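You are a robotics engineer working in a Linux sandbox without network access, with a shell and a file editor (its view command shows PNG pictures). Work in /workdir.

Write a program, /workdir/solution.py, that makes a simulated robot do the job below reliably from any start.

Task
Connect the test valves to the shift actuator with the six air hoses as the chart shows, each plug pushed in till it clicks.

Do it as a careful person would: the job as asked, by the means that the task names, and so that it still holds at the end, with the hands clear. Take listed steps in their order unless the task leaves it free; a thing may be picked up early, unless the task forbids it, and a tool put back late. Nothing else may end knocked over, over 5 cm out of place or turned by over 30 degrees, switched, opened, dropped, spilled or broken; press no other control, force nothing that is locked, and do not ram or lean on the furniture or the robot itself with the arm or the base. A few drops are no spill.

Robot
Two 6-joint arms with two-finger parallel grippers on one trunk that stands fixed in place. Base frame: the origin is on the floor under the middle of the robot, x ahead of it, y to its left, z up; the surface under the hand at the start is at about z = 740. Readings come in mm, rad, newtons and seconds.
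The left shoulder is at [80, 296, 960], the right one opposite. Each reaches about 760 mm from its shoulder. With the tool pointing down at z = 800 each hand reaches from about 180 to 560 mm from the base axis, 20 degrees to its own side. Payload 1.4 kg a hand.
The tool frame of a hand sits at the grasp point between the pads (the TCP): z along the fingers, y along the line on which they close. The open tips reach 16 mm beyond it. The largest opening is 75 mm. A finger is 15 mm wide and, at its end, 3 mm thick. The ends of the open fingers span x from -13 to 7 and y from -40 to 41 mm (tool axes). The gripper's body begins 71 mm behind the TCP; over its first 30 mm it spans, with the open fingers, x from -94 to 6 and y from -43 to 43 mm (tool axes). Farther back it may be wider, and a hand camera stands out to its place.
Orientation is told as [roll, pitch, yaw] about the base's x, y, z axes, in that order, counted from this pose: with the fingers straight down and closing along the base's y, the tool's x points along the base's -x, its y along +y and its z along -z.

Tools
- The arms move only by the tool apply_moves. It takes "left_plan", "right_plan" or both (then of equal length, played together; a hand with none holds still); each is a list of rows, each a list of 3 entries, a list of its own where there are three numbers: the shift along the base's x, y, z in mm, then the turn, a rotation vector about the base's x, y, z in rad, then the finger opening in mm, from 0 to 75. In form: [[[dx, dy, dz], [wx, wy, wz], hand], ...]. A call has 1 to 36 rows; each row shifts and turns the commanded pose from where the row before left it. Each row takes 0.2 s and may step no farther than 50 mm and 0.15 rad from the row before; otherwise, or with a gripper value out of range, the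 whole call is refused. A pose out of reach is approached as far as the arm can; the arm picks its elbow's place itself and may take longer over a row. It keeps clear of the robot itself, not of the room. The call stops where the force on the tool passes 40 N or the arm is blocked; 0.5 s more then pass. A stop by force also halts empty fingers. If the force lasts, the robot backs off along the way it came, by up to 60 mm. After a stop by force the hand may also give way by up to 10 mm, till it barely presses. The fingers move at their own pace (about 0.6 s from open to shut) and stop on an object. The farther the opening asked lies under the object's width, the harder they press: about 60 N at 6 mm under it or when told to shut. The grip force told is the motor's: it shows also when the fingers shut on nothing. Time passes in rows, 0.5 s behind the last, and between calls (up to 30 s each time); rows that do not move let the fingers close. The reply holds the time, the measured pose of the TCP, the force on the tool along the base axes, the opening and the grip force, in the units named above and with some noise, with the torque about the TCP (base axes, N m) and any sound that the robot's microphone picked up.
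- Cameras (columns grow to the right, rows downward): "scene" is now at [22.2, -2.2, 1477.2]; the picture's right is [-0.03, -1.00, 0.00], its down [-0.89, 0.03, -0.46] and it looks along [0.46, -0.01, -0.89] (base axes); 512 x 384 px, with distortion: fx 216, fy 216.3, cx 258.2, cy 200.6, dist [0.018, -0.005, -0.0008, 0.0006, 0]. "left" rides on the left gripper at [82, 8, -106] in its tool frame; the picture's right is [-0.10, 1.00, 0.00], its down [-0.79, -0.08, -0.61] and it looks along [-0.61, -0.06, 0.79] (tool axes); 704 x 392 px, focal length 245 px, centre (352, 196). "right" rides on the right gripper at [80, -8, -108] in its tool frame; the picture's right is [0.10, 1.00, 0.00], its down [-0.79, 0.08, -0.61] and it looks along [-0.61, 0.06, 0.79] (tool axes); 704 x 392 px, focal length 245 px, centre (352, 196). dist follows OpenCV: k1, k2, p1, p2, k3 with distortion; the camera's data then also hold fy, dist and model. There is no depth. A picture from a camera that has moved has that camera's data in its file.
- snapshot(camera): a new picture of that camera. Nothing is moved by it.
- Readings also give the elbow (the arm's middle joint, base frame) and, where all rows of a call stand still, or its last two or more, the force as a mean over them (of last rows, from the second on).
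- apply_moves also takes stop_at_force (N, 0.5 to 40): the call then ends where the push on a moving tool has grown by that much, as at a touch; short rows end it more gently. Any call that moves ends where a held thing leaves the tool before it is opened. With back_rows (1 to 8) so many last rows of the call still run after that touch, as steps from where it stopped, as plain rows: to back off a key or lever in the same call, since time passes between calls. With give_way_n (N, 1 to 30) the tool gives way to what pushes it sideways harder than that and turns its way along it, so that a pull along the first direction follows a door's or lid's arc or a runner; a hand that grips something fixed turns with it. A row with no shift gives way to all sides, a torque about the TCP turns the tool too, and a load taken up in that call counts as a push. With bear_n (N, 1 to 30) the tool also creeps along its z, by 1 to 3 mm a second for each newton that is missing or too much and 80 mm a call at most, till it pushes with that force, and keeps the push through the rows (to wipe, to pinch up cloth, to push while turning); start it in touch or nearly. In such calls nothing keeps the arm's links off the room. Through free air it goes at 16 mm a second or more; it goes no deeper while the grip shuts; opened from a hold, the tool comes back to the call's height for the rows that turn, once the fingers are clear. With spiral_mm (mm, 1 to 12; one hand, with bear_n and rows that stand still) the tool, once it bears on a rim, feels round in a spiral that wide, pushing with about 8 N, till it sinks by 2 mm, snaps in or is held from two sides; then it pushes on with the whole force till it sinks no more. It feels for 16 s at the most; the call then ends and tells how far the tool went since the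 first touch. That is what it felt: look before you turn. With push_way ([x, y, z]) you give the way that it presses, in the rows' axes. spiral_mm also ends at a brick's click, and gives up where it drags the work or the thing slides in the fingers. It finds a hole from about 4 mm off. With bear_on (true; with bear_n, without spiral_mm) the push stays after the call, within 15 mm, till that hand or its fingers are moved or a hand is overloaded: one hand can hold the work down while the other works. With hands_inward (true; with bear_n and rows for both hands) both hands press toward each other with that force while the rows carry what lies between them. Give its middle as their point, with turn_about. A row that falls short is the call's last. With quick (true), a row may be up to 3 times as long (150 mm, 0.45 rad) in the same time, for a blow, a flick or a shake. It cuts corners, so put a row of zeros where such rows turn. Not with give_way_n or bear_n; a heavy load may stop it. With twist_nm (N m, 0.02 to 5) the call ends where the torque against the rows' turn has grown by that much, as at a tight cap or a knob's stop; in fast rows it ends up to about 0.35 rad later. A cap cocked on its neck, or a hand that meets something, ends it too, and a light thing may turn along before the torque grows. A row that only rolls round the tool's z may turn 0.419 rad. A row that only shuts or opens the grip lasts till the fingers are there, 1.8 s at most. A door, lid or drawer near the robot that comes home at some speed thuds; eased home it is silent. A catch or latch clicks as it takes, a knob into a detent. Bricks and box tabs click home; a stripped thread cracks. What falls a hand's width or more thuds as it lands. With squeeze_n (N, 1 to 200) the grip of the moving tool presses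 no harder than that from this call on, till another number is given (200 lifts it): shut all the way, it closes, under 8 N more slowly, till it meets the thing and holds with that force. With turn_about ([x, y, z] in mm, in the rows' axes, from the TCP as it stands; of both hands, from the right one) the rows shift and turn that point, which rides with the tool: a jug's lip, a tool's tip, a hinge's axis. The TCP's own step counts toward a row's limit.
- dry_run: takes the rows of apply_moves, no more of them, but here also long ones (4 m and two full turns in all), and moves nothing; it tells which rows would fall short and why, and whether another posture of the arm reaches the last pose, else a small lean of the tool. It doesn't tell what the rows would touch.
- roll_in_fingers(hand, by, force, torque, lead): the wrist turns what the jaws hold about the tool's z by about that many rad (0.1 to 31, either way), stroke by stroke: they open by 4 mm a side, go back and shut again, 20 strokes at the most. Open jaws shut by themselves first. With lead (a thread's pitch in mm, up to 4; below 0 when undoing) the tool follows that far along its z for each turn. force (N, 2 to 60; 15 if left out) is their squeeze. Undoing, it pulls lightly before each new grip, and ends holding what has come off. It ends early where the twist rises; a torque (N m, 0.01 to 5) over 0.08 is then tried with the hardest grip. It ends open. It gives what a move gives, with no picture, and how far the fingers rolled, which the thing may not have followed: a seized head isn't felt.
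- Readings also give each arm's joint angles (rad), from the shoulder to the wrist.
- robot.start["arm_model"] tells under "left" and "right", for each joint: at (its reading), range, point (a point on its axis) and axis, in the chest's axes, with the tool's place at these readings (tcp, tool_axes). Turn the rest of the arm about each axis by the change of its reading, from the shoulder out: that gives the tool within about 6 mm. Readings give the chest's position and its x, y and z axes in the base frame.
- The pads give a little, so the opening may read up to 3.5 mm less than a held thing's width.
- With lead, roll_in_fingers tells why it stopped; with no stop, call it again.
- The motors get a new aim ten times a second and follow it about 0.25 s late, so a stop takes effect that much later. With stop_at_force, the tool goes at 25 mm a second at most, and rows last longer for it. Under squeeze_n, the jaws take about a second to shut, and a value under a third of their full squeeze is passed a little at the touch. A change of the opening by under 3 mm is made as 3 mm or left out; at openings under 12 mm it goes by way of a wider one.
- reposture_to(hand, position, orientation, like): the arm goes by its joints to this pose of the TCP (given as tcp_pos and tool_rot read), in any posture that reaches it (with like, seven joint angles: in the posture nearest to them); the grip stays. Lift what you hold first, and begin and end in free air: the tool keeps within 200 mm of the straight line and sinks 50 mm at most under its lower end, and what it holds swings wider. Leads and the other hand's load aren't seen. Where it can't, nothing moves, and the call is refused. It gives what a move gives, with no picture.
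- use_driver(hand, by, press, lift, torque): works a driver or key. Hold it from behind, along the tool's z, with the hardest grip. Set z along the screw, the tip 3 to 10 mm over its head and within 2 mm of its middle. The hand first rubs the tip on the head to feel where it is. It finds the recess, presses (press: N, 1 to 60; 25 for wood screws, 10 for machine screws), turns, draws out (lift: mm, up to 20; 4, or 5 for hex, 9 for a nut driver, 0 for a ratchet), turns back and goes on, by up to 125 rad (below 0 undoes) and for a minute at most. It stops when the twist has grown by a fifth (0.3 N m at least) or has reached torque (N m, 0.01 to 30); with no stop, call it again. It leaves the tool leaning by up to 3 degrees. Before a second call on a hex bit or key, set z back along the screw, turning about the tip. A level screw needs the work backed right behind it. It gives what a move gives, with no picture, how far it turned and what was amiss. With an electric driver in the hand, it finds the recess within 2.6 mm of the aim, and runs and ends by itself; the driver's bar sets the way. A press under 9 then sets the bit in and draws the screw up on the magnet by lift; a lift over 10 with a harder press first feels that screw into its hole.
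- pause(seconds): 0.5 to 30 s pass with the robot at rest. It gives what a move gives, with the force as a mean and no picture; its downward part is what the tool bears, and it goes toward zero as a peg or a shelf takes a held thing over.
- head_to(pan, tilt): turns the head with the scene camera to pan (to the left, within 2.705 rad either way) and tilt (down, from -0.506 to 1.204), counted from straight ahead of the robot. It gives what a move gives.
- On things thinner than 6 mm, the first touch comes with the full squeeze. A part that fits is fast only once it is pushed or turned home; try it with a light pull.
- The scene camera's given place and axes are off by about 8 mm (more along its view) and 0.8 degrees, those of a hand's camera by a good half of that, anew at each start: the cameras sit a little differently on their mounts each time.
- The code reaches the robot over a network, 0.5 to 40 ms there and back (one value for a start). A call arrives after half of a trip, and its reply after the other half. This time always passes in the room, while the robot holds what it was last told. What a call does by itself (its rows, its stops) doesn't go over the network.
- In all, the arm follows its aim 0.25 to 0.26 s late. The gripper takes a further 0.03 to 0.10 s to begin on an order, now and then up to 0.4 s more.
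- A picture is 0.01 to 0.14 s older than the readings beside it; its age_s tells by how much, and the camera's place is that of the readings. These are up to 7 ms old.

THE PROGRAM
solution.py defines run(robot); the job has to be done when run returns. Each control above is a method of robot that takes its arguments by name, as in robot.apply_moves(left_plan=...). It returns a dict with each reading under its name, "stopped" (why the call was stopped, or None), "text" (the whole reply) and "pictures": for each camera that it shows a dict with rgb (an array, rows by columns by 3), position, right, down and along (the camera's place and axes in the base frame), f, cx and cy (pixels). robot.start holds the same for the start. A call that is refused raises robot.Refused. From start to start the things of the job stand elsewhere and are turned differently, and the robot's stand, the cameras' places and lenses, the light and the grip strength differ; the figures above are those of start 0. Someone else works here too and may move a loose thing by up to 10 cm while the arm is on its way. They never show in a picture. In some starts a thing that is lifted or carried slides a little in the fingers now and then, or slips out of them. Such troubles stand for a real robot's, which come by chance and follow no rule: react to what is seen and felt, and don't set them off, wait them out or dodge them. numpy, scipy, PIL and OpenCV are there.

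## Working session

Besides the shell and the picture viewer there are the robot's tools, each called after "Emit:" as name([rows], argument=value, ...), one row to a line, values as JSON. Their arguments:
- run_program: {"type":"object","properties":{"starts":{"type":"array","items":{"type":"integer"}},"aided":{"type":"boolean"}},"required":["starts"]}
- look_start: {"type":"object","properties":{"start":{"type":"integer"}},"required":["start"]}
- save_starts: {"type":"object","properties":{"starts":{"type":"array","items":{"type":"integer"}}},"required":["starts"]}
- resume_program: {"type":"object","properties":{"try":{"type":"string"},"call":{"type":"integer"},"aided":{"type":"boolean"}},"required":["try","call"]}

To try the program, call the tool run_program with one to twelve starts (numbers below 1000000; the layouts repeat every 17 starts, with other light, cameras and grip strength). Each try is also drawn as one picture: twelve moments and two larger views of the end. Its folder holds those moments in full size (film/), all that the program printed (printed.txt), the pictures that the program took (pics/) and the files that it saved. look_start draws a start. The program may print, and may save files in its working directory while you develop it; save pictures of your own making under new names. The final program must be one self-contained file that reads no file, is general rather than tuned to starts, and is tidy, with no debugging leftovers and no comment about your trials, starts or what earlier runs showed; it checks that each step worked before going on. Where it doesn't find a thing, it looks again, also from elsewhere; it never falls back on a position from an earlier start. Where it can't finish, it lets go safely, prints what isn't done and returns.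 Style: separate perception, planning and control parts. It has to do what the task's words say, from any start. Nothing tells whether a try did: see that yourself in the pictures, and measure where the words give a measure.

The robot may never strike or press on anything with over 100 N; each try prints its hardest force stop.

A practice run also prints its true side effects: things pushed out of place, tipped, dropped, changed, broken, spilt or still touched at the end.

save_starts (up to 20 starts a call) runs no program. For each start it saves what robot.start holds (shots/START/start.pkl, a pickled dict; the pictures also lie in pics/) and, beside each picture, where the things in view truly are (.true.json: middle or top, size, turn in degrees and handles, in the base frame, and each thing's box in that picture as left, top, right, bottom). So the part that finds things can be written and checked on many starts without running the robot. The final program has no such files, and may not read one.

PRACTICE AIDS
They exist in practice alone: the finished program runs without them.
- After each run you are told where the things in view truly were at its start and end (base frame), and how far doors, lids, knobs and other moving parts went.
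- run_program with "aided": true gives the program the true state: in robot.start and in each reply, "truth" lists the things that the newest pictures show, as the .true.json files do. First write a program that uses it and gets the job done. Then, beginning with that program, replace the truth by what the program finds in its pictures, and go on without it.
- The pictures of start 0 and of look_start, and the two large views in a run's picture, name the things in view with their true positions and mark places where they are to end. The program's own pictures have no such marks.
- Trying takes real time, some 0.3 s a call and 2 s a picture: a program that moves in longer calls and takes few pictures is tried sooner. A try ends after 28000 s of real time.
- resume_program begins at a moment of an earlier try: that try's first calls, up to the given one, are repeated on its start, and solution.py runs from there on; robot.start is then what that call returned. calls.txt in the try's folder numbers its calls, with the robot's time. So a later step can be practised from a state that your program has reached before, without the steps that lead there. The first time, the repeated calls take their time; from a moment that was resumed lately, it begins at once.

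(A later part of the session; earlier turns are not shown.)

```bash
cd /workdir && cat src/f_hand.py src/g_job.py; cat dev/devhead.py dev/build.py
```

```text
class Hand(Arm):
    """An arm that handles plugs. `held` is the pose of the plug in its fingers, in the tool frame."""

    OPEN = 26.0
    CARRY_X, CARRY_Z = -60.0, 78.0
    LOOKOUTS = (((-210, 270, 265), 0.15), ((-130, 160, 225), 0.05), ((-170, 450, 245), 0.1))
    TRIES = ((0, 0), (0, 1.0), (0, -1.0), (1.1, 0.3), (-1.1, 0.3), (0, 2.0), (0.9, -1.4), (-0.9, -1.4))

    def __init__(self, robot, hand, rig, tracker):
        super().__init__(robot, hand, rig, tracker)
        self.colour, self.held = None, None

    @property
    def plug(self):
        return self.tool @ self.held

    def go_to_lookout(self, number):
        point, pitch = self.LOOKOUTS[number]
        lookout = tool_at(np.multiply(point, (1, SIDE[self.hand], 1)), pitch)
        if apart(self.tool, lookout) > 25:
            self.move(lookout, pace=48)

    def calibrate(self):
        """Looks at the socket faces from several sides to learn where the hand truly is."""
        side, pictures = SIDE[self.hand], []
        for point, pitch, yaw in (((-115, 190, 190), 0.15, 0), ((-65, 250, 130), 0.6, -0.3), ((-65, 120, 120), 0.6, 0.1)):
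            self.move(tool_at(np.multiply(point, (1, side, 1)), pitch, yaw * side))
            pictures.append(self.look().picture)
        mount = find_mount(self.hand, pictures)
        if mount is not None:
            self.calibration.rough_mount = mount
        self.look()

    def _find_again(self, sighting):
        """The plug as seen from close above it."""
        hovers = (sighting.plug @ tool_at((-10, 0, 90), pitch) for pitch in (0.25, 0.55, 0.0))
        self.move(next(filter(self.reaches, hovers), shifted(sighting.plug @ GRASPS[2], z=70)), pace=48)
        seen = self.look().find_lying(sighting.colour, sighting.plug[:3, 3])
        nearest = min(seen, key=lambda other: apart(other.plug, sighting.plug), default=None)
        if nearest is None or apart(nearest.plug, sighting.plug) > 25:
            raise Halted("the plug is no longer where it was")
        note("hover", float(nearest.score), "crowd", float(nearest.crowding), step_between(sighting.plug, nearest.plug) * DEG, self.error(sighting.colour, nearest.plug))  #dev
        return nearest

    def _descend(self, grip):
        """Takes the open fingers along their own direction down to this tool pose."""
        self.move(grip @ pose(point=(0, 0, -14)), grip, pace=8)
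        if self.tool[2, 3] > grip[2, 3] + 1.5:
            self.move(grip, free=False)
        note("down", step_between(grip, self.tool) * DEG)  #dev
        if self.tool[2, 3] > grip[2, 3] + 4:
            raise Halted("something is in the fingers' way")

    def pick(self, sighting, grasp):
        colour, self.opening = sighting.colour, self.OPEN
        plug = self._find_again(sighting).plug
        self.move(*(plug @ grasp @ pose(point=(0, 0, -back)) for back in (55, 26)), pace=25)
        sight = self.look()
        if grasp is GRASPS[0]:
            score, seen = sight.close_up(colour, plug, (8, 8), 0.05)
        else:
            score, seen = sight.on_table(colour, sight.slide(colour, plug, 6)[1])
        note("near", float(score), step_between(plug, seen) * DEG, self.error(colour, seen), "tool", step_between(seen @ grasp @ pose(point=(0, 0, -26)), self.tool) * DEG)  #dev
        if score < 0.3:
            raise Halted("the plug is no longer where it was")
        plug = shifted(plug, *step_between(plug, seen)[:3])
        self._descend(plug @ grasp)
        self.grip(0)
        note("width", self.width)  #dev
        if not 13 < self.width < 16.5:
            raise Halted("the fingers did not close on the plug alone")
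        self.colour, self.held = colour, self._centred(inverse(self.tool) @ plug)

    @staticmethod
    def _centred(held):
        """The pose that closed fingers give a plug: midway between them and square to their faces."""
        axis = unit(held[:3, 0] * [1, 0, 1])
        across = np.array([0, np.sign(held[1, 1]), 0])
        return pose(np.array([axis, across, np.cross(axis, across)]).T, held[:3, 3] * [1, 0, 1])

    def _watch(self, learn=True):
        """Looks how the plug sits in the fingers and returns where its tip is."""
        sight = self.look(learn)
        score, plug = sight.close_up(self.colour, self.plug, (3, 9), 0.2)
        self.held = inverse(self.tool) @ plug
        note("held", float(score), "tip", carry(plug, [31, 0, 0]), "axis", plug[1:3, 0] * 57.3, "grip", (inverse(plug) @ self.tool)[:3, 3], self.error(self.colour, plug), "F", self.force, self.width, self.clicks)  #dev
        return carry(plug, [PLUG_TIP, 0, 0])

    def _holding(self, plug):
        """The tool pose that gives the held plug this pose, rolled as the fingers have it."""
        axis = self.held[:3, 0]
        across = unit([0, np.sign(self.held[1, 1]), 0] - axis * axis[1] * np.sign(self.held[1, 1]))
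        return plug @ inverse(pose(np.array([axis, across, np.cross(axis, across)]).T, self.held[:3, 3]))

    def lay_down(self, spot):
        """Takes the plug to a spot on the table, low where it only goes straight back, so that its hose stays flat."""
        plug = self.plug
        height = max(plug[2, 3], 24 if abs(spot[1, 3] - plug[1, 3]) < 50 else 55)
        way = (shifted(plug, x=-15, z=height - plug[2, 3]), shifted(spot, z=height - spot[2, 3]), shifted(spot, z=10))
        self.move(*map(self._holding, way), pace=20)
        self.move(self._holding(shifted(spot, z=1.5)), pace=8, free=False)
        self.let_go()

    def let_go(self):
        self.grip(self.OPEN + 2)
        self.held = None
        self.move(shifted(self.tool, x=-20, z=55), pace=20)

    def _enter(self, seat, offset):
        """Leads the tip along the camera's line of sight to the hole, where an error in depth does no harm,
        and pushes lightly. Tells whether the stem has gone in."""
        touching = shifted(seat, -STEM, *offset)
        hole = carry(touching, [PLUG_TIP, 0, 0])
        sight = unit(hole - (self._holding(touching) @ self.calibration.mount)[:3, 3])
        for _ in range(3):
            self.approach(self._holding(shifted(touching, *(-5 * sight))), sight)
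            miss = np.cross(hole - self._watch(), sight)
            if np.linalg.norm(miss) < 0.5:
                break
        self.move(*(self._holding(shifted(touching, *way)) for way in (sight, 2 * sight + [4, 0, 0])), pace=2, free=False)
        note("touch", offset, miss, carry(self.plug, [31, 0, 0]))  #dev
        self._watch(False)  #dev
        self.press(self._holding(shifted(seat, -3)), hole, (3, 6, 8, 8))
        return self._watch(False)[0] > 4.5

    def _push_home(self, seat):
        """Pushes harder and harder till the plug clicks."""
        for force in (24, 27, 30):
            try:
                self.press(self._holding(shifted(seat, -2)), carry(seat, [PLUG_TIP - STEM, 0, 0]),
                           [*np.arange(12, force, 4), force, force, force, force / 2, 0])
            except Halted:
                pass
            note("push", force)  #dev
            if self._watch(False)[0] > 10 and self.clicks:
                return True
        return False

    def plug_in(self, seat):
        """Takes the plug forward, then along the blocks above the other hoses, then down and into its socket."""
        plug, self.clicks = self.plug, 0
        ahead = pose(seat[:3, :3], [self.CARRY_X, plug[1, 3], self.CARRY_Z])
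        way = (shifted(plug, x=min(self.CARRY_X - plug[0, 3], 0), z=45), ahead, shifted(ahead, y=seat[1, 3] - plug[1, 3]),
               shifted(seat, x=-STEM - 20, z=25))
        self.move(*map(self._holding, way), pace=25)
        self.move(self._holding(shifted(seat, x=-STEM - 14, z=6)))
        self._watch()
        for offset in self.TRIES:
            if self._enter(seat, offset) and self._push_home(seat):
                return self.let_go()
        raise Halted("the plug did not go in")

    def error(self, colour, plug):  #dev
        true = true_plugs(self.truth, colour)  #dev
        return step_between(min(true, key=lambda t: apart(t, plug)), plug) * DEG if true else None  #dev


class Job:
    """The whole task: look, plan one step, do it, and look again."""

    def __init__(self, robot):
        self.robot, self.seated = robot, set()
        rig, tracker = pose(point=(515, 0, TABLE_Z)), FaceTracker()
        self.hands = {hand: Hand(robot, hand, rig, tracker) for hand in HANDS}
        self.chart = {colour: (VALVES[i + 1], PORTS[port]) for i, (colour, port) in
                      enumerate(zip(COLOURS, ("SPLIT A", "GEAR A", "SPLIT B", "RANGE A", "RANGE B", "GEAR B")))}
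        self.planner = Planner(self.chart, self.hands)

    def prepare(self):
        self.hands["right"].go_to_lookout(0)
        for hand in self.hands.values():
            hand.calibrate()
            hand.go_to_lookout(0)

    def _sightings(self, hand):
        sight = hand.look()
        eye = sight.camera[:3, 3]
        seats = [seated_at(y)[:3, 3] for y in self.seated]
        shadows = [lying_at(eye + (seat - eye) * (eye[2] - PLUG_RADIUS) / (eye[2] - seat[2]), 0) for seat in seats]
        return [sighting for colour in COLOURS for sighting in sight.find_lying(colour)
                if all(apart(sighting.plug, shadow) > 15 for shadow in shadows)]

    def loose_plugs(self):
        """The plugs on the table, looked for from one place after the other till all are found."""
        sightings = []
        for lookout in range(len(Hand.LOOKOUTS)):
            for hand in self.hands.values():
                hand.go_to_lookout(lookout)
            sightings = distinct(sightings + [s for hand in self.hands.values() for s in self._sightings(hand)])
            loose = [sighting for colour, sockets in self.chart.items()
                     for sighting in [s for s in sightings if s.colour == colour][:len(set(sockets) - self.seated)]]
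            note("loose", lookout, [(s.colour, s.plug[:2, 3].round().astype(int).tolist(), round(heading_of(s.plug) * 57.3), round(float(s.score), 2), round(float(s.crowding), 2)) for s in sightings])  #dev
            if sum(sighting.score > 0.5 for sighting in loose) + len(self.seated) == 2 * len(self.chart):
                break
        return loose

    def _make_room(self, step):
        """Takes the idle hand out of the way where the working one comes over to its side."""
        idle = self.hands[next(hand for hand in HANDS if hand != step.hand)]
        nearest = max(SIDE[idle.hand] * place[1, 3] for place in (step.sighting.plug, step.target))
        if abs(idle.tool[1, 3]) - nearest < 270:
            idle.go_to_lookout(-1)

    def _do(self, step):
        hand = self.hands[step.hand]
        self._make_room(step)
        hand.pick(step.sighting, step.grasp)
        if step.socket is None:
            hand.lay_down(step.target)
        else:
            hand.plug_in(step.target)
            self.seated.add(step.socket)

    def _recover(self, step):
        hand = self.hands[step.hand]
        self.planner.failures[self.planner.sockets[step.sighting], step.hand] += 1
        for _ in range(3):
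            try:
                if hand.held is not None and hand.width > 10:
                    return hand.lay_down(self.planner.free_spots(step.sighting)[0])
                return hand.let_go()
            except Halted as trouble:
                note("TROUBLE again", trouble)  #dev
                hand.held = None

    def work(self):
        for _ in range(24):
            if len(self.seated) == 2 * len(self.chart):
                break
            step = self.planner.next_step(self.loose_plugs(), self.seated)
            if step is None:
                break
            note("STEP", step.hand, step.sighting.colour, step.sighting.plug[:2, 3], step.socket, step.target[:2, 3])  #dev
            LOG.append(("step", step.hand, step.sighting.colour, step.sighting.plug, step.socket, step.target))  #dev
            try:
                self._do(step)
            except Halted as trouble:
                note("TROUBLE", trouble)  #dev
                self._recover(step)
            self.hands[step.hand].go_to_lookout(0)
        self.loose_plugs()  #dev
        print(len(self.seated), "seated", dict(self.planner.failures))  #dev


def run(robot):
    job = Job(robot)
    try:
        job.prepare()
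        job.work()
    finally:
        dump(robot)  #dev
import pickle as _pickle, time as _time
np.set_printoptions(suppress=True, linewidth=220, precision=1)
LOG = []
NOTES = []
DEG = np.array([1, 1, 1, 57.3, 57.3, 57.3])
def note(*a):
    t = next((l[4]["time_s"] for l in reversed(LOG) if l[0] == "go"), 0)
    NOTES.append("%6.1f " % t + " ".join("%.2f" % x if isinstance(x, float) else str(x) for x in a))
def dump(robot):
    open("notes.txt", "w").write("\n".join(NOTES) + "\n")
    import dataclasses
    out = []
    for l in LOG:
        l = [dataclasses.asdict(x) if dataclasses.is_dataclass(x) else x for x in l]
        if l[0] == "snap":
            l[2] = dict(l[2], pictures={k: dict(p, rgb=cv2.imencode(".png", np.ascontiguousarray(p["rgb"]))[1]) for k, p in l[2]["pictures"].items()})
        out.append(l)
    _pickle.dump((robot.start, out), open("log.pkl", "wb"))
def extra(text):
    return [l for l in text.split("\n") if not l.startswith(("left", "right", "chest", "head", "time", "stops so"))]
def true_plugs(truth,col): return [pose(turn([0,0,np.radians(t['yaw']+90)])@turn([0,np.radians(90-t['tilt']),0]),np.array(t['centre'])-[515,0,740])@pose(point=(-10,0,0)) for t in truth or () if t['name']==col+' hose plug']
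import sys,glob,re
# build.py final | dev [extra files]
mode=sys.argv[1]; parts=[open(f).read() for f in sorted(glob.glob('/workdir/src/*.py'))]
if mode=='dev': parts.insert(1,open('/workdir/dev/devhead.py').read()); parts+=[open(f).read() for f in sys.argv[2:]]
s=''.join(parts)
if mode=='final': s=''.join(l for l in s.splitlines(True) if not l.rstrip().endswith('#dev'))
open('/workdir/solution.py','w').write(s); compile(s,'solution.py','exec'); print(len(s.splitlines()),'lines')
```

```bash
cd /workdir && cat dev/base.py dev/steps.py dev/stats.py dev/plan_sim.py dev/t15.py; ls runs/016_start0 runs/016_start0/film v | head -80
```

```text
import pickle,json,time,glob,sys,os
for _f in sorted(glob.glob('/workdir/src/*.py')): exec(open(_f).read())
exec(open('/workdir/dev/devhead.py').read())
RIG0=pose(point=(515,0,740))
def load(f):
    j=json.load(open(f[:-4]+'.json')); j['rgb']=cv2.imread(f)[...,::-1]; return Picture(j)
def draw(pic,px,col=(255,0,255),r=30,s=6,c=None,im=None):
    c=np.round(px.mean(0) if c is None else c).astype(int)
    if im is None: im=cv2.resize(cv2.getRectSubPix(pic.rgb[...,::-1].copy(),(2*r+1,2*r+1),(float(c[0]),float(c[1]))),None,fx=s,fy=s,interpolation=cv2.INTER_CUBIC)
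    for p in px: cv2.circle(im,tuple(int(v) for v in np.round((p-c+r+.5)*s-.5)),1,col,-1)
    return im
def tile(ims,cols,out,flip=True):
    ims=[i[::-1,::-1] if flip else i for i in ims]
    while len(ims)%cols: ims.append(ims[0]*0)
    cv2.imwrite(out,np.vstack([np.hstack(ims[i:i+cols]) for i in range(0,len(ims),cols)]))

def read_log(run):
    st,log=pickle.load(open(f'/workdir/runs/{run}/log.pkl','rb')); return st,log
def pic_of(l):
    p=list(l[2]['pictures'].values())[0]; return Picture(dict(p,rgb=cv2.imdecode(p['rgb'],1)))
# top-down views (both hand cameras) at each planning cycle: steps.py RUN [first] [count] [out]
exec(open('/workdir/dev/base.py').read())
run=sys.argv[1]; st,log=read_log(run); ims=[]; a0=int(sys.argv[2]) if len(sys.argv)>2 else 0; n=int(sys.argv[3]) if len(sys.argv)>3 else 18
S=1.9; X,Y=np.meshgrid(np.arange(10,-335,-S),np.arange(475,-475,-S),indexing='ij'); G=np.stack([X,Y,X*0+6],-1)
pair=None; px=lambda P:(int((475-P[1,3])/S),int((10-P[0,3])/S))
def view(pair,l):
    v=[sample(pic_of(k).rgb[...,::-1].copy(),pic_of(k).pixels(G,k[6])) for k in pair]; im=np.where((Y>0)[...,None],*v).copy()
    if l: cv2.circle(im,px(l[3]),15,(255,0,255),1); cv2.drawMarker(im,px(l[5]),(255,0,255),0,9)
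    cv2.putText(im,f'{len(ims)} '+(f'{l[1][0]} {l[2]} {l[4]}' if l else 'end'),(4,175),0,.5,(0,255,255),1); ims.append(im)
for a,b in zip(log,log[1:]):
    if a[0]==b[0]=='snap' and a[1]!=b[1] and pair is None: pair=(a,b)
    if b[0]=='step' and pair: view(pair,b); pair=None
if pair: view(pair,None)
tile(ims[a0:a0+n],3,sys.argv[4] if len(sys.argv)>4 else 'v/m.png',False)
import sys,re,glob,numpy as np
np.set_printoptions(precision=2,suppress=True,linewidth=200)
arr=lambda l:[np.array(x.split(),float) for x in re.findall(r'\[([-\d. e+]+)\]',l)]
down=[];near=[];app=[];nears=[]
for f in sorted(glob.glob(f'runs/{sys.argv[1]}*/notes.txt')):
    L=open(f).read().split('\n'); out=[]; cur=None; k=0
    for i,l in enumerate(L):
        p=l.split()
        if len(p)<2: continue
        if p[1]=='STEP':
            cur=dict(t=float(p[0]),n=p[2][0]+p[3][0].upper(),pecks=0,push=0,app=0,tr=''); out.append(cur)
        elif p[1]=='down': down.append(arr(l)[0])
        elif p[1]=='near': near.append(np.r_[arr(l)[0],arr(l)[-1][:3]]); nears.append(float(p[2]))
        elif p[1]=='approach': k=k+1 if 'approach' in L[i-1] else 0; app.append((k,*arr(l)[0])); cur['app']+=1
        elif p[1]=='touch': cur['pecks']+=1
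        elif p[1]=='push': cur['push']+=1
        elif p[1]=='TROUBLE': cur['tr']='!'
    print(f.split('/')[1],' '.join(f"{c['n']}{c['app']}/{c['pecks']}/{c['push']}{c['tr']}({b['t']-c['t']:.0f}s)" for c,b in zip(out,out[1:]+out[-1:]) if c['app']))
mad=lambda A:(np.median(A,0),1.48*np.median(abs(A-np.median(A,0)),0),np.percentile(abs(A),95,axis=0))
print('down',*mad(np.array(down)[:,:3])); print('near',*mad(np.array(near)),np.sort(nears)[:8],sep='\n  '); app=np.array(app)
for k in range(3): print('approach',k,(app[:,0]==k).sum(),*mad(app[app[:,0]==k,1:]))
# ideal replay of the planner on true layouts
exec(open('/workdir/dev/base.py').read())
class R: pass
CH={c:(VALVES[i+1],PORTS[p]) for i,(c,p) in enumerate(zip(COLOURS,("SPLIT A","GEAR A","SPLIT B","RANGE A","RANGE B","GEAR B")))}
for k in map(int,sys.argv[1:]):
    r=R(); r.start=pickle.load(open(f'shots/{k}/start.pkl','rb')); T=[]
    for f in glob.glob(f'shots/{k}/pics/*.true.json'):
        j=json.load(open(f)); T+=j if isinstance(j,list) else next(v for v in j.values() if isinstance(v,list))
    loose=distinct([Sighting(c,lying_at(p[:3,3],heading_of(p))) for c in COLOURS for p in true_plugs(T,c)])
    loose+=[Sighting('orange',lying_at((-100,y),0)) for y in(-310,-390)][:2-sum(s.colour=='orange' for s in loose)]
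    arms={h:Hand(r,h,RIG0,None) for h in HANDS}; P=Planner(CH,arms); seated=set(); out=[]; t0=time.time(); n=len(loose)
    while loose and len(out)<30:
        s=P.next_step(loose,seated)
        if s is None: out.append('STUCK'); break
        loose=[x for x in loose if x is not s.sighting]; y=s.sighting.plug[1,3]
        if s.socket is None: loose.append(Sighting(s.sighting.colour,s.target)); out.append(f'{s.sighting.colour[0]}{y:.0f}~{s.target[1,3]:.0f}')
        else: seated.add(s.socket); out.append(f'{s.sighting.colour[0].upper()}{y:.0f}>{s.socket:.0f}')
    print(k,n,len(out),f'{time.time()-t0:.0f}s',' '.join(out))
print([arms['left'].reaches(tool_at(*l)) for l in Hand.LOOKOUTS])
exec(open('/workdir/dev/base.py').read())
ims=[]
for k in range(12):
    p=load(f'runs/004_start{k}/pics/002_scene.png'); X,Y=np.meshgrid(np.arange(640,150,-2.),np.arange(500,-500,-2.),indexing='ij')
    im=sample(p.rgb[...,::-1].copy(),p.pixels(np.stack([X,Y,X*0+745],-1))); cv2.putText(im,str(k),(4,16),0,.6,(0,255,255),2); ims.append(im)
tile(ims,3,'v/m.png',False)
runs/016_start0:
calls.txt
film
film.png
log.pkl
notes.txt
pics
printed.txt
solution.py

runs/016_start0/film:
00_0s.png
01_39s.png
02_76s.png
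03_100s.png
04_146s.png
05_212s.png
06_303s.png
07_422s.png
08_586s.png
09_688s.png
10_810s.png
11_945s.png

v:
a.png
b.png
c.png
c2.png
m.png
s.png
```

View /workdir/start0/pics/000_scene.png

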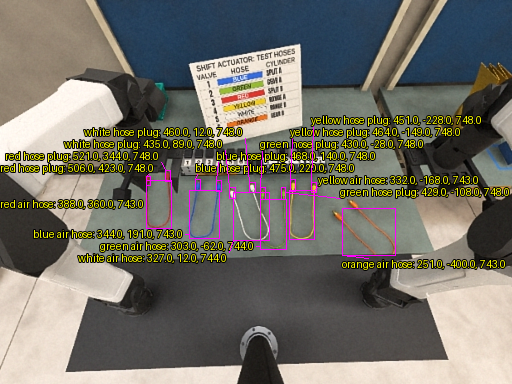

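```bash
cd /workdir && python dev/t15.py && cp v/m.png v/a.png && python dev/steps.py 016_start0 0 18 v/b.png; python dev/steps.py 015_start10 0 18 v/c.png; cat runs/015_start10/printed.txt | head -20
```

```text
11 seated {(50.0, 'left'): 1, (130.0, 'right'): 1, (130.0, 'left'): 3}
```

View /workdir/v/a.png

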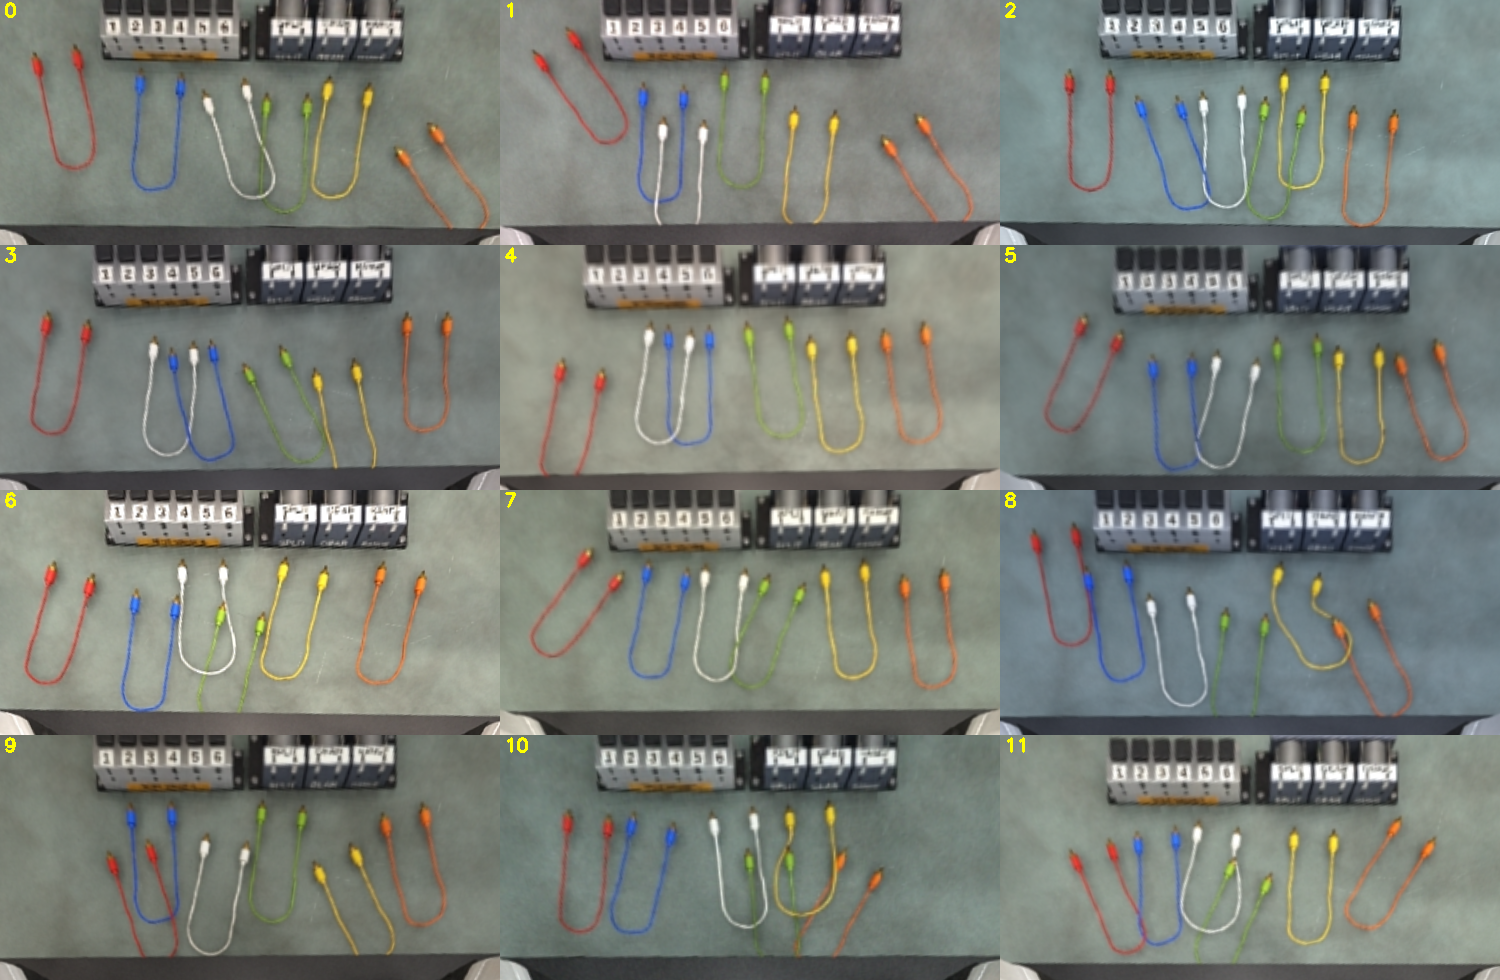

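View /workdir/v/b.png

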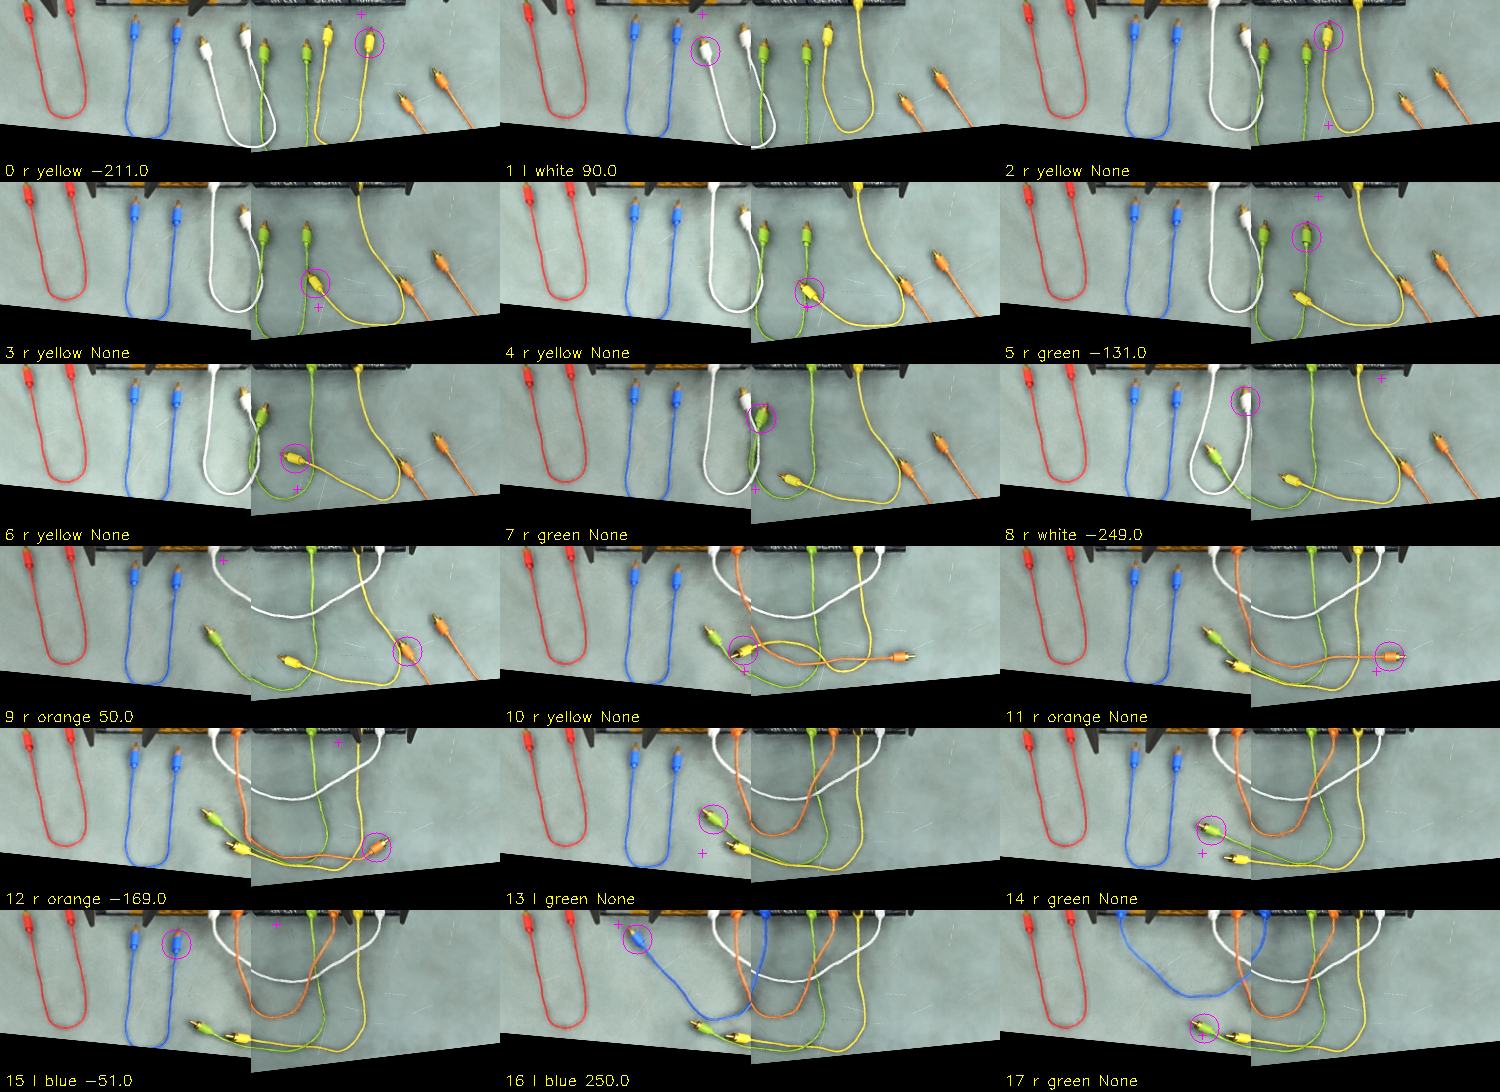

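```bash
cd /workdir && ls -la v/; sed -n 1,200p dev/src_015/d_plan.py 2>/dev/null | head -120; ls dev/src_015
```

```text
total 8400
drwxr-xr-x 2 agent agent    4096 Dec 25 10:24 .
drwxr-xr-x 9 agent agent    4096 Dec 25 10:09 ..
-rw-r--r-- 1 agent agent 1926939 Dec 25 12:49 a.png
-rw-r--r-- 1 agent agent 2072236 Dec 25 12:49 b.png
-rw-r--r-- 1 agent agent  109657 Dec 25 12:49 c.png
-rw-r--r-- 1 agent agent  976904 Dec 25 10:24 c2.png
-rw-r--r-- 1 agent agent 1926939 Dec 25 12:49 m.png
-rw-r--r-- 1 agent agent 1570229 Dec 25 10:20 s.png


# ======================================================================================
# Planning
# ======================================================================================

HOSE_LENGTH = 455.0
# Tool poses in a plug's frame. Only the first is fit for pushing a plug in; the others serve to turn one.
GRASPS = (tool_at((-10, 0, 13), 0.55), tool_at((-2, 0, 14), 0.0), tool_at((2, 0, 14), 0.0, np.pi))


def seated_at(socket, roll=0.0):
    return pose(turn([roll, 0, 0]), [STEM - PLUG_TIP, socket, SOCKET_Z])


def hose_course(one, other):
    """Points on the table along which a hose will lie whose plugs have these poses."""
    share = np.linspace(0, 1, 60)[:, None]
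    weights = [(1 - share) ** 3, 3 * share * (1 - share) ** 2, 3 * share ** 2 * (1 - share), share ** 3]
    for bulge in range(20, 400, 20):
        corners = [*carry(one, [(-19, 0, 0), (-19 - bulge, 0, 0)]), *carry(other, [(-19 - bulge, 0, 0), (-19, 0, 0)])]
        course = sum(weight * corner[:2] for weight, corner in zip(weights, corners))
        if np.linalg.norm(np.diff(course, axis=0), axis=1).sum() > HOSE_LENGTH:
            break
    return course


def cover(course, plug):
    """How likely a hose along this course lies in the way of the fingers at this plug."""
    return np.exp(-(np.linalg.norm(course - plug[:2, 3], axis=1).min() / 28) ** 2)


@dataclass
class Step:
    """One plug is taken up and brought to `target`: into a socket or, without one, to a better place."""
    sighting: Sighting
    hand: str
    grasp: np.ndarray
    target: np.ndarray
    socket: float | None


class Planner:
    """Chooses the order of the plugs so that few hoses come to lie across plugs that are still loose."""

    def __init__(self, chart, arms):
        self.chart, self.arms = chart, arms
        self.failures = Counter()

    def _picks(self, hand, plug, grasp):
        return all(self.arms[hand].reaches(shifted(plug @ grasp, z=height)) for height in (0, 50))

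    def _seat(self, hand, socket):
        """The pose in which this hand seats a plug, leaning over as little as its reach needs, or None."""
        seats = (seated_at(socket, -SIDE[hand] * roll) for roll in (0.0, 0.15, 0.3))
        return next((seat for seat in seats if self.arms[hand].reaches(seat @ GRASPS[0], 0.95)), None)

    def _direct(self, sighting, socket):
        for hand in sorted(HANDS, key=lambda hand: -SIDE[hand] * socket + 200 * self.failures[socket, hand]):
            seat = self._seat(hand, socket)
            if seat is not None and self._picks(hand, sighting.plug, GRASPS[0]):
                return Step(sighting, hand, GRASPS[0], seat, socket)
        return None

    def _courses(self, loose, seated):
        ends = {colour: [seated_at(y) for y in sockets if y in seated] + [s.plug for s in loose if s.colour == colour]
                for colour, sockets in self.chart.items()}
        return {colour: hose_course(*plugs) for colour, plugs in ends.items() if len(plugs) == 2}

    def free_spots(self, sighting, loose, seated):
        """Poses on the table for this plug, with the nearest and least crowded first."""
        courses = [course for colour, course in self._courses(loose, seated).items() if colour != sighting.colour]
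        others = [other.plug for other in loose if other is not sighting]
        anchors = [seated_at(y) for y in self.chart[sighting.colour] if y in seated]

        def cost(spot):
            return (apart(spot, sighting.plug) / 150 + abs(heading_of(spot)) + 2 * sum(cover(c, spot) for c in courses)
                    + 5 * sum(apart(spot, other) < 50 for other in others)
                    + 20 * sum(apart(spot, anchor) > 0.8 * HOSE_LENGTH for anchor in anchors))

        return sorted((lying_at((x, y), heading) for x in (-70, -100, -130) for y in range(-360, 361, 20)
                       for heading in (0, -0.8, 0.8)), key=cost)

    def _relay(self, sighting, socket, loose, seated):
        """A step that brings the plug to where it can be taken for its socket."""
        holds = [(hand, grasp) for grasp in GRASPS for hand in HANDS if self._picks(hand, sighting.plug, grasp)]
        for spot in self.free_spots(sighting, loose, seated)[:150] if holds else ():
            if self._direct(Sighting(sighting.colour, spot, 1.0), socket):
                for hand, grasp in holds:
                    if self._picks(hand, spot, grasp):
                        return Step(sighting, hand, grasp, spot, None)
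        return None

    def _pairs(self, loose, seated):
        """Each loose plug with the socket that it is to go to: a hose's left plug goes to its valve."""
        pairs = []
        for colour, sockets in self.chart.items():
            plugs = sorted((s for s in loose if s.colour == colour), key=lambda s: -s.plug[1, 3])
            free = [y for y in sockets if y not in seated]
            if len(plugs) == 1:
                free.sort(key=lambda y: abs(y - plugs[0].plug[1, 3]))
            pairs += zip(plugs, free)
        return pairs

    def _ranked(self, pairs, seated):
        """The pairs by the least trouble for the whole rest of the job if they are done next."""
        count = len(pairs)
        mates = [next((j for j in range(count) if j != i and pairs[j][0].colour == pairs[i][0].colour), None)
                 for i in range(count)]
        covers, drags = np.zeros((count, 2, count)), np.zeros(count)
        for i, (sighting, socket) in enumerate(pairs):
            far_end = seated_at(sum(self.chart[sighting.colour]) - socket)
            for mate_done, end in enumerate((far_end if mates[i] is None else pairs[mates[i]][0].plug, far_end)):
                course = hose_course(seated_at(socket), end)
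                covers[i, mate_done] = [cover(course, other.plug) * (other.colour != sighting.colour) for other, _ in pairs]
            if mates[i] is not None:
                span = apart(seated_at(socket), pairs[mates[i]][0].plug) / HOSE_LENGTH
                crossed = (socket - pairs[mates[i]][0].plug[1, 3]) * socket < 0
                drags[i] = 0.2 * span + 8 * max(span - 0.6, 0) + 0.5 * crossed

a_head.py
b_face.py
c_plug.py
d_plan.py
e_arm.py
f_hand.py
g_job.py
```

```bash
cd /workdir && python dev/stats.py 016 | head -8; cat dev/trouble.py dev/held.py; grep -n "STEP\|TROUBLE" runs/016_start4/notes.txt | cut -c1-130 | head -50
```

```text
016_start0 rY5/1/1(43s) lW9/1/1(52s) rG9/1/1(50s) rW3/1/1(47s) rO9/1/1(64s) rO3/1/1(39s) lB9/1/1(56s) lB7/1/3(50s)
016_start10 lW6/1/1(46s) lB6/1/1(0s)
016_start3 rY5/1/1(44s) rB6/1/1(52s) rG6/1/1(46s) rW3/1/3(51s) lR7/1/2(50s) rO8/1/1(49s) rO9/1/1(56s) lB9/1/1(51s) rW21/3/9(124s)
016_start4 rY14/2/1(64s) rB6/1/1(50s) rG9/1/2(54s) rW36/5/12!(162s) lB28/4/10(121s) rW9/1/1(61s)
016_start6 lB6/1/2(47s) rY51/8/9!(192s) rY57/8/15!(214s) rY8/1/2(49s) rG3/1/1(38s) rW60/8/24!(246s) lW12/2/1(62s)
016_start9 rY4/1/1(41s) lW4/1/1(42s) lB8/1/1(47s) rG3/1/1(39s) rW9/2/1(55s) rO70/8/12!(253s)
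down [-0.1  0.   0.4] [1.41 1.78 0.74] [26.9   6.2  50.25]
near
# hover view, last view before gripping and last view of each step that ended in trouble
exec(open('/workdir/dev/base.py').read())
ims=[]; key=sys.argv[1]
for run in sys.argv[2:]:
    st,log=read_log(run); looks=[]; w=''
    for line in open(f'runs/{run}/notes.txt'):
        p=line.split()
        if len(p)<2: continue
        if p[1]=='STEP': looks=[]; name=p[3]; w=''
        if p[1]=='look': looks.append(int(p[2])-1)
        if p[1]=='width': w=p[2]
        if p[1]=='TROUBLE' and key in line and looks:
            for n,i in enumerate((looks[0],looks[min(2,len(looks)-1)])):
                q=pic_of(log[i]); im=q.rgb[(10,70)[n]:(190,250)[n],232:472][::-1,::-1,::-1].copy()
                cv2.putText(im,f'{run[4:]} {p[0]} {name} {w}',(2,12),0,.42,(0,255,255),1); ims.append(im)
tile(ims[:48],6,'v/m.png',False)
# in-hand pictures of a run, one or two per pick
exec(open('/workdir/dev/base.py').read())
ims=[]; H=[]
for run in sys.argv[1:]:
    st,log=read_log(run); n=0
    for i,l in enumerate(log):
        if l[0]=='go':
            w=l[4][l[1]+'_gripper_width']; hand=l[1]
            if not 13<w<17: n=0
        elif 13<w<17 and l[1]==hand:
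            n+=1
            if n in(1,3):
                p=pic_of(l); ims.append(cv2.resize(p.rgb[110:230,292:412,::-1],None,fx=1.6,fy=1.6,interpolation=cv2.INTER_CUBIC))
tile(ims[:48],8,'v/m.png')
13:  25.0 STEP right yellow [ -79.6 -225.6] -211.00 [ -17. -211.]
63:  89.2 STEP right green [-61.  -22.2] None [-228.  -20.]
74: 113.2 STEP left white [-58.4 172.8] None [-228.  170.]
85: 136.8 STEP right green [-183.4   -4.8] None [-228.    0.]
99: 175.3 STEP left green [-202.     6.9] None [-228.   10.]
113: 218.0 STEP right blue [-66.7  54.7] -51.00 [-17. -51.]
144: 267.8 STEP right yellow [ -88.1 -145.8] None [-228. -150.]
158: 301.1 STEP right yellow [-186.3 -128.1] None [-228. -130.]
169: 330.0 STEP right green [ -50.1 -101.7] -131.00 [ -17. -131.]
208: 384.1 STEP left white [-182.3  190.5] None [-228.  190.]
222: 420.1 STEP right yellow [-199.6 -100.4] None [-228. -100.]
233: 460.8 STEP left white [-180.   179.3] None [-228.  180.]
250: 502.9 STEP right white [-75.3  91.7] -249.00 [ -17. -249.]
384: 647.4 TROUBLE stopped in row 4 (right hand): the force on the tool passed its limit at 40 N (the readings are from after the 
385: 648.5 TROUBLE again stopped in row 3 (right hand): the force on the tool passed its limit at 42 N (the readings are from afte
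393: 664.5 STEP left blue [-62.3 132.3] 250.00 [-17. 250.]
506: 785.6 STEP right green [-213.5    0.1] None [-228.    0.]
517: 814.7 STEP right green [-212.6    1.1] None [-228.    0.]
528: 847.9 STEP right white [-213.9   68.8] 90.00 [-17.  90.]
564: 908.9 STEP right green [-200.4   15.6] None [-228.   20.]
575: 940.2 STEP right green [-220.4   25.2] None [-228.   30.]
586: 978.0 STEP right green [-234.    35.5] None [-228.   40.]
597:1016.5 STEP right green [-227.5   49. ] None [-228.   50.]
608:1054.6 STEP right green [-233.5   58.1] None [-228.   60.]
619:1086.0 STEP right green [-238.    63.8] None [-228.   60.]
630:1126.8 STEP right green [-239.8   71.2] None [-228.   70.]
```

```bash
cd /workdir && sed -n '250,300p' runs/016_start4/notes.txt | grep -v "approach\|look" | cut -c1-210; echo; grep -n "STEP" runs/016_start6/notes.txt | head -12; 
```

```text
 502.9 STEP right white [-75.3  91.7] -249.00 [ -17. -249.]
 509.6 hover 0.81 crowd 0.00 [-0.1 -0.2 -0.1 -0.1  0.5  0.1] [ 0.2 -0.  -0.1 -0.2  0.7 -0.5]
 512.0 near 0.92 [ 0.2 -0.2  0.4 -0.1  0.3  0.4] [ 0.4 -0.2  0.3 -0.3  1.1 -0.1] tool [-2.6  1.6 -0.   0.1 -0.4  0.1]
 514.3 down [-0.3 -0.8 -0.7 -0.  -0.1  0.1]
 515.6 width 14.80
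 522.5 held 0.83 tip [  -8.3 -244.5   50.1] axis [0.7 1.8] grip [-11.    0.2  13.9] [ 1.7  0.1 -0.7  1.1 -0.8  0.7] F [-1.3  0.7  1.4] 14.80 0
 528.6 held 1.00 tip [  -2.1 -249.1   41.9] axis [-0.3  1.5] grip [-11.6   0.   14.8] [ 2.9 -0.1 -2.1  0.1 -2.5  0.7] F [-3.2  0.2  1.5] 14.80 0
 530.8 held 1.00 tip [  -3.1 -249.3   42.1] axis [-0.   0.8] grip [-12.1  -0.1  15.4] [ 3.9  0.7 -1.6 -0.2 -2.8 -0. ] F [-3.9  0.3  1.1] 14.80 0
 536.8 held 0.99 tip [  -4.  -248.9   40.5] axis [-0.1  0.1] grip [-12.7  -0.2  15.8] [ 5.   0.2 -2.   0.3 -3.1 -0.1] F [-4.4 -0.5  0.2] 14.80 0
 539.0 touch (0, 0) [0.1 1.1 0.2] [   5.3 -248.4   39.4]
 539.0 held 0.99 tip [   5.2 -247.8   39.5] axis [0.1 0.6] grip [-12.9  -0.2  16.1] [ 5.2  0.1 -2.3  0.1 -3.6  0.1] F [-4.  -0.2 -0.2] 14.80 0
 540.5 held 1.00 tip [   9.8 -248.8   39.4] axis [0.  0.7] grip [-13.   -0.3  16.6] [ 5.8  0.2 -2.7 -0.2 -4.7  0. ] F [-12.4  -1.4   0.6] 14.80 0
 542.4 push 24
 542.4 held 0.96 tip [  13.7 -248.6   39.1] axis [0.4 0.6] grip [-13.2  -0.2  16.8] [ 5.7  0.2 -2.9 -0.1 -4.6  0.4] F [ 0.5  0.6 -0.6] 14.80 0
 544.6 push 27
 544.6 held 0.95 tip [  13.9 -248.7   39.3] axis [0.1 1.4] grip [-13.1  -0.3  17. ] [ 5.9  0.2 -3.1  0.1 -5.4  0.1] F [ 3.1  0.6 -5.1] 14.80 0
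 547.0 push 30
 547.0 held 0.95 tip [  14.  -248.7   39.2] axis [-0.1  1.2] grip [-13.2  -0.3  17.1] [ 6.   0.3 -3.1  0.2 -5.2 -0.1] F [ 2.2  1.6 -3.6] 14.80 0
 552.9 held 0.88 tip [  11.  -248.7   37.8] axis [  0.1 -12.2] grip [-17.5  -0.1  15.2] [ 5.3  0.2 -2.2  0.4 -2.7 -0. ] F [  7.2   1.  -12.3] 14.80 0
 559.2 held 0.74 tip [  -4.8 -249.3   44.8] axis [-0.4 -0.4] grip [-18.6  -0.3  15.6] [ 6.2  0.8 -1.6 -0.1 -2.6 -0.4] F [-3.6  0.   1.8] 14.80 0
 565.2 held 0.81 tip [  -3.2 -248.9   43.5] axis [ 0.2 -0.2] grip [-18.6  -0.3  15.5] [ 6.8  0.1 -1.9 -0.  -2.8  0.2] F [-3.5  0.7  1.7] 14.80 0

13:  25.4 STEP right yellow [ -66.7 -130.9] None [-228. -130.]
24:  49.8 STEP right orange [ -56.2 -243.2] None [-228. -240.]
35:  74.0 STEP left blue [-116.4  236.1] 250.00 [-17. 250.]
69: 120.7 STEP right orange [-180.3 -222.9] None [-228. -230.]
80: 148.3 STEP right yellow [-184.8 -178. ] -211.00 [ -17. -211.]
254: 340.3 STEP right yellow [-49.3 -55.7] None [-228.  -60.]
265: 364.4 STEP right yellow [-182.1  -63.2] None [-228.  -60.]
276: 381.7 STEP right yellow [-171.3 -189.1] -211.00 [ -17. -211.]
474: 595.4 STEP right yellow [-177.4  -60.6] None [-228.  -60.]
485: 617.0 STEP right yellow [-197.8  -58.4] None [-228.  -60.]
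496: 632.3 STEP right orange [-187.4 -221.9] None [-228. -220.]
507: 650.1 STEP right yellow [-197.8  -58.3] None [-228.  -60.]
```

```bash
cd /workdir && sed -n '80,125p' runs/016_start6/notes.txt | grep -v "approach\|look" | cut -c1-190; echo; n=$(grep -n "STEP right orange.* 50.00" runs/016_start9/notes.txt | head -1 | cut -d: -f1); sed -n "$n,$((n+50))p" runs/016_start9/notes.txt | grep -v "approach\|look" | cut -c1-190
```

```text
 148.3 STEP right yellow [-184.8 -178. ] -211.00 [ -17. -211.]
 156.7 hover 0.69 crowd 0.00 [-0.6  0.7 -0.5  0.3  0.3  0.3] [ 0.2  0.3 -0.9  0.1  0.1 -0.4]
 159.6 near 0.99 [ 0.4 -0.7  0.   2.   2.3  0.3] [ 0.7 -0.4 -0.9  2.1  2.5 -0.1] tool [-3.9  5.6 -1.3 -1.4 -1.8  0.3]
 161.9 down [ 1.4 -3.1 -0.3 -0.5 -0.7 -0.2]
 163.2 width 14.80
 168.9 held 0.91 tip [ -16.4 -211.    45.8] axis [ 0.3 -0.9] grip [-6.7  1.1 12.7] [-0.4  0.   0.3  0.1  0.9 -0.7] F [-3.2 -1.1  1.2] 14.80 0
 171.4 held 0.90 tip [  -4.7 -211.6   41.8] axis [ 0.2 -0.3] grip [-6.6  1.1 12.6] [ 0.3  0.3  0.1 -0.4  1.3  0.2] F [-4.8 -0.5  0.3] 14.80 0
 173.9 touch (0, 0) [-0.1 -0.1 -0.4] [   1.1 -210.6   37.7]
 173.9 held 0.90 tip [   0.7 -210.2   37.9] axis [ 0.6 -1. ] grip [-6.5  1.2 12.7] [-0.3 -0.5  0.6  0.3  2.   0.6] F [-5.9  0.3  2. ] 14.80 0
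 175.4 held 0.90 tip [   0.7 -210.3   38.2] axis [ 0.4 -2.2] grip [-6.2  1.1 12.4] [-0.3 -0.5  0.4  0.2  2.2  0.4] F [-15.1  -1.3   3.4] 14.80 0
 181.7 held 0.96 tip [  -2.  -212.4   45.4] axis [-0.9  0.2] grip [-6.4  1.1 12.1] [-1.  -0.1  0.8  0.2  2.8  0.1] F [-4.   0.6  1.1] 14.80 0
 187.8 held 0.95 tip [  -4.2 -209.6   44.3] axis [0.6 0.4] grip [-6.4  1.1 12.2] [-0.2  0.1  0.6 -0.1  2.6  0.6] F [-3.9 -0.8  0.8] 14.80 0
 190.0 held 0.96 tip [  -4.2 -211.2   41.7] axis [-0.3 -0.5] grip [-6.7  1.1 12.3] [-0.2  0.   0.3  0.   2.5 -0.3] F [-3.6 -0.9  0.5] 14.80 0
 192.3 touch (0, 1.0) [-0.   0.7 -0.1] [   1.2 -212.1   38.4]
 192.3 held 0.92 tip [   1.2 -211.5   38.1] axis [ 0.6 -0.6] grip [-6.8  1.2 12.5] [ 0.2  0.3  0.8 -0.2  2.6 -0.4] F [-5.8  0.3  1.7] 14.80 0
 193.9 held 0.92 tip [   1.  -211.4   38.5] axis [ 0.4 -1.4] grip [-6.5  1.2 12.4] [-1.   0.4  0.4 -0.2  2.4  0.4] F [-15.7  -1.3   4.6] 14.80 0
 198.2 held 0.94 tip [  -3.1 -212.5   42.5] axis [0.  0.7] grip [-6.5  1.1 12.2] [-0.1  0.5  0.6  0.   2.3  0. ] F [-4.2 -0.7  0.8] 14.80 0
 204.4 held 0.92 tip [  -6.5 -210.5   40.5] axis [ 0.3 -0.1] grip [-6.4  1.2 12.5] [-0.5  0.4  0.9 -0.1  2.1  0.3] F [-4.4 -0.7  0.6] 14.80 0

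 557.2 STEP right orange [-197.1 -244.9] 50.00 [-17.  50.]
 567.1 hover 0.92 crowd 0.00 [ 0.9  0.9 -0.7 -0.2  0.2  0.1] None
 569.9 near 1.00 [-0.1 -0.5  1.  -1.7  1.6  0.6] None tool [-2.4 -3.3 -4.   1.  -1.  -0.6]
 573.3 down [ 2.7  0.   1.2  0.2 -0.7 -0.1]
 574.7 width 14.70
 582.6 held 0.98 tip [-20.4  49.3  44.5] axis [ 0.7 -2.7] grip [-5.6  0.6 13.5] None F [-4.9 -5.3  0.2] 14.70 0
 588.8 held 1.00 tip [-5.2 49.5 40.7] axis [-0.6 -1.1] grip [-5.4  0.6 12.9] None F [-4.8 -4.9  0.2] 14.70 0
 594.9 held 1.00 tip [-4.7 47.7 41.4] axis [ 0.3 -0.9] grip [-5.5  0.7 12.6] None F [-4.5 -4.5  0.1] 14.70 0
 601.2 held 1.00 tip [-5.8 48.5 40.4] axis [0.1 1. ] grip [-5.1  0.6 12.7] None F [-4.2 -4.1  0.4] 14.70 0
 603.6 touch (0, 0) [-0.5  1.5 -1.2] [ 0.6 49.7 39.8]
 603.6 held 1.00 tip [-0.1 49.9 39.6] axis [ 0.2 -2.3] grip [-5.   0.6 12.3] None F [-7.4 -4.4  2.5] 14.70 0
 605.2 held 1.00 tip [ 5.6 49.7 39.8] axis [ 0.2 -0.5] grip [-5.5  0.6 12.7] None F [-11.4  -2.1   3.5] 14.70 0
 608.3 push 24
 608.3 held 1.00 tip [ 7.2 49.6 39.8] axis [ 0.7 -1.1] grip [-5.1  0.6 12.5] None F [-7.1 -6.2  2.3] 14.70 0
 612.2 push 27
 612.2 held 1.00 tip [ 7.3 49.7 39.7] axis [ 0.8 -1.5] grip [-4.8  0.7 12.3] None F [-1.7  1.1  3.2] 14.70 0
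 614.8 push 30
 614.8 held 1.00 tip [ 7.5 49.5 39.7] axis [ 0.4 -0.8] grip [-5.   0.6 12.4] None F [-5.2 -3.9 -1.8] 14.70 0
 620.8 held 1.00 tip [-13.8  41.8  48.3] axis [ 0.6 -3.4] grip [-5.8  0.6 12.5] None F [-4.7 -5.   0.9] 14.70 0
 627.1 held 1.00 tip [-5.7 48.8 43.6] axis [-0.2  0.5] grip [-5.6  0.6 12.4] None F [-5.1 -3.8  0.8] 14.70 0
 629.3 held 1.00 tip [-3.8 49.4 42.1] axis [-0.2 -0.4] grip [-5.6  0.6 12.4] None F [-4.  -4.2  0.4] 14.70 0
```

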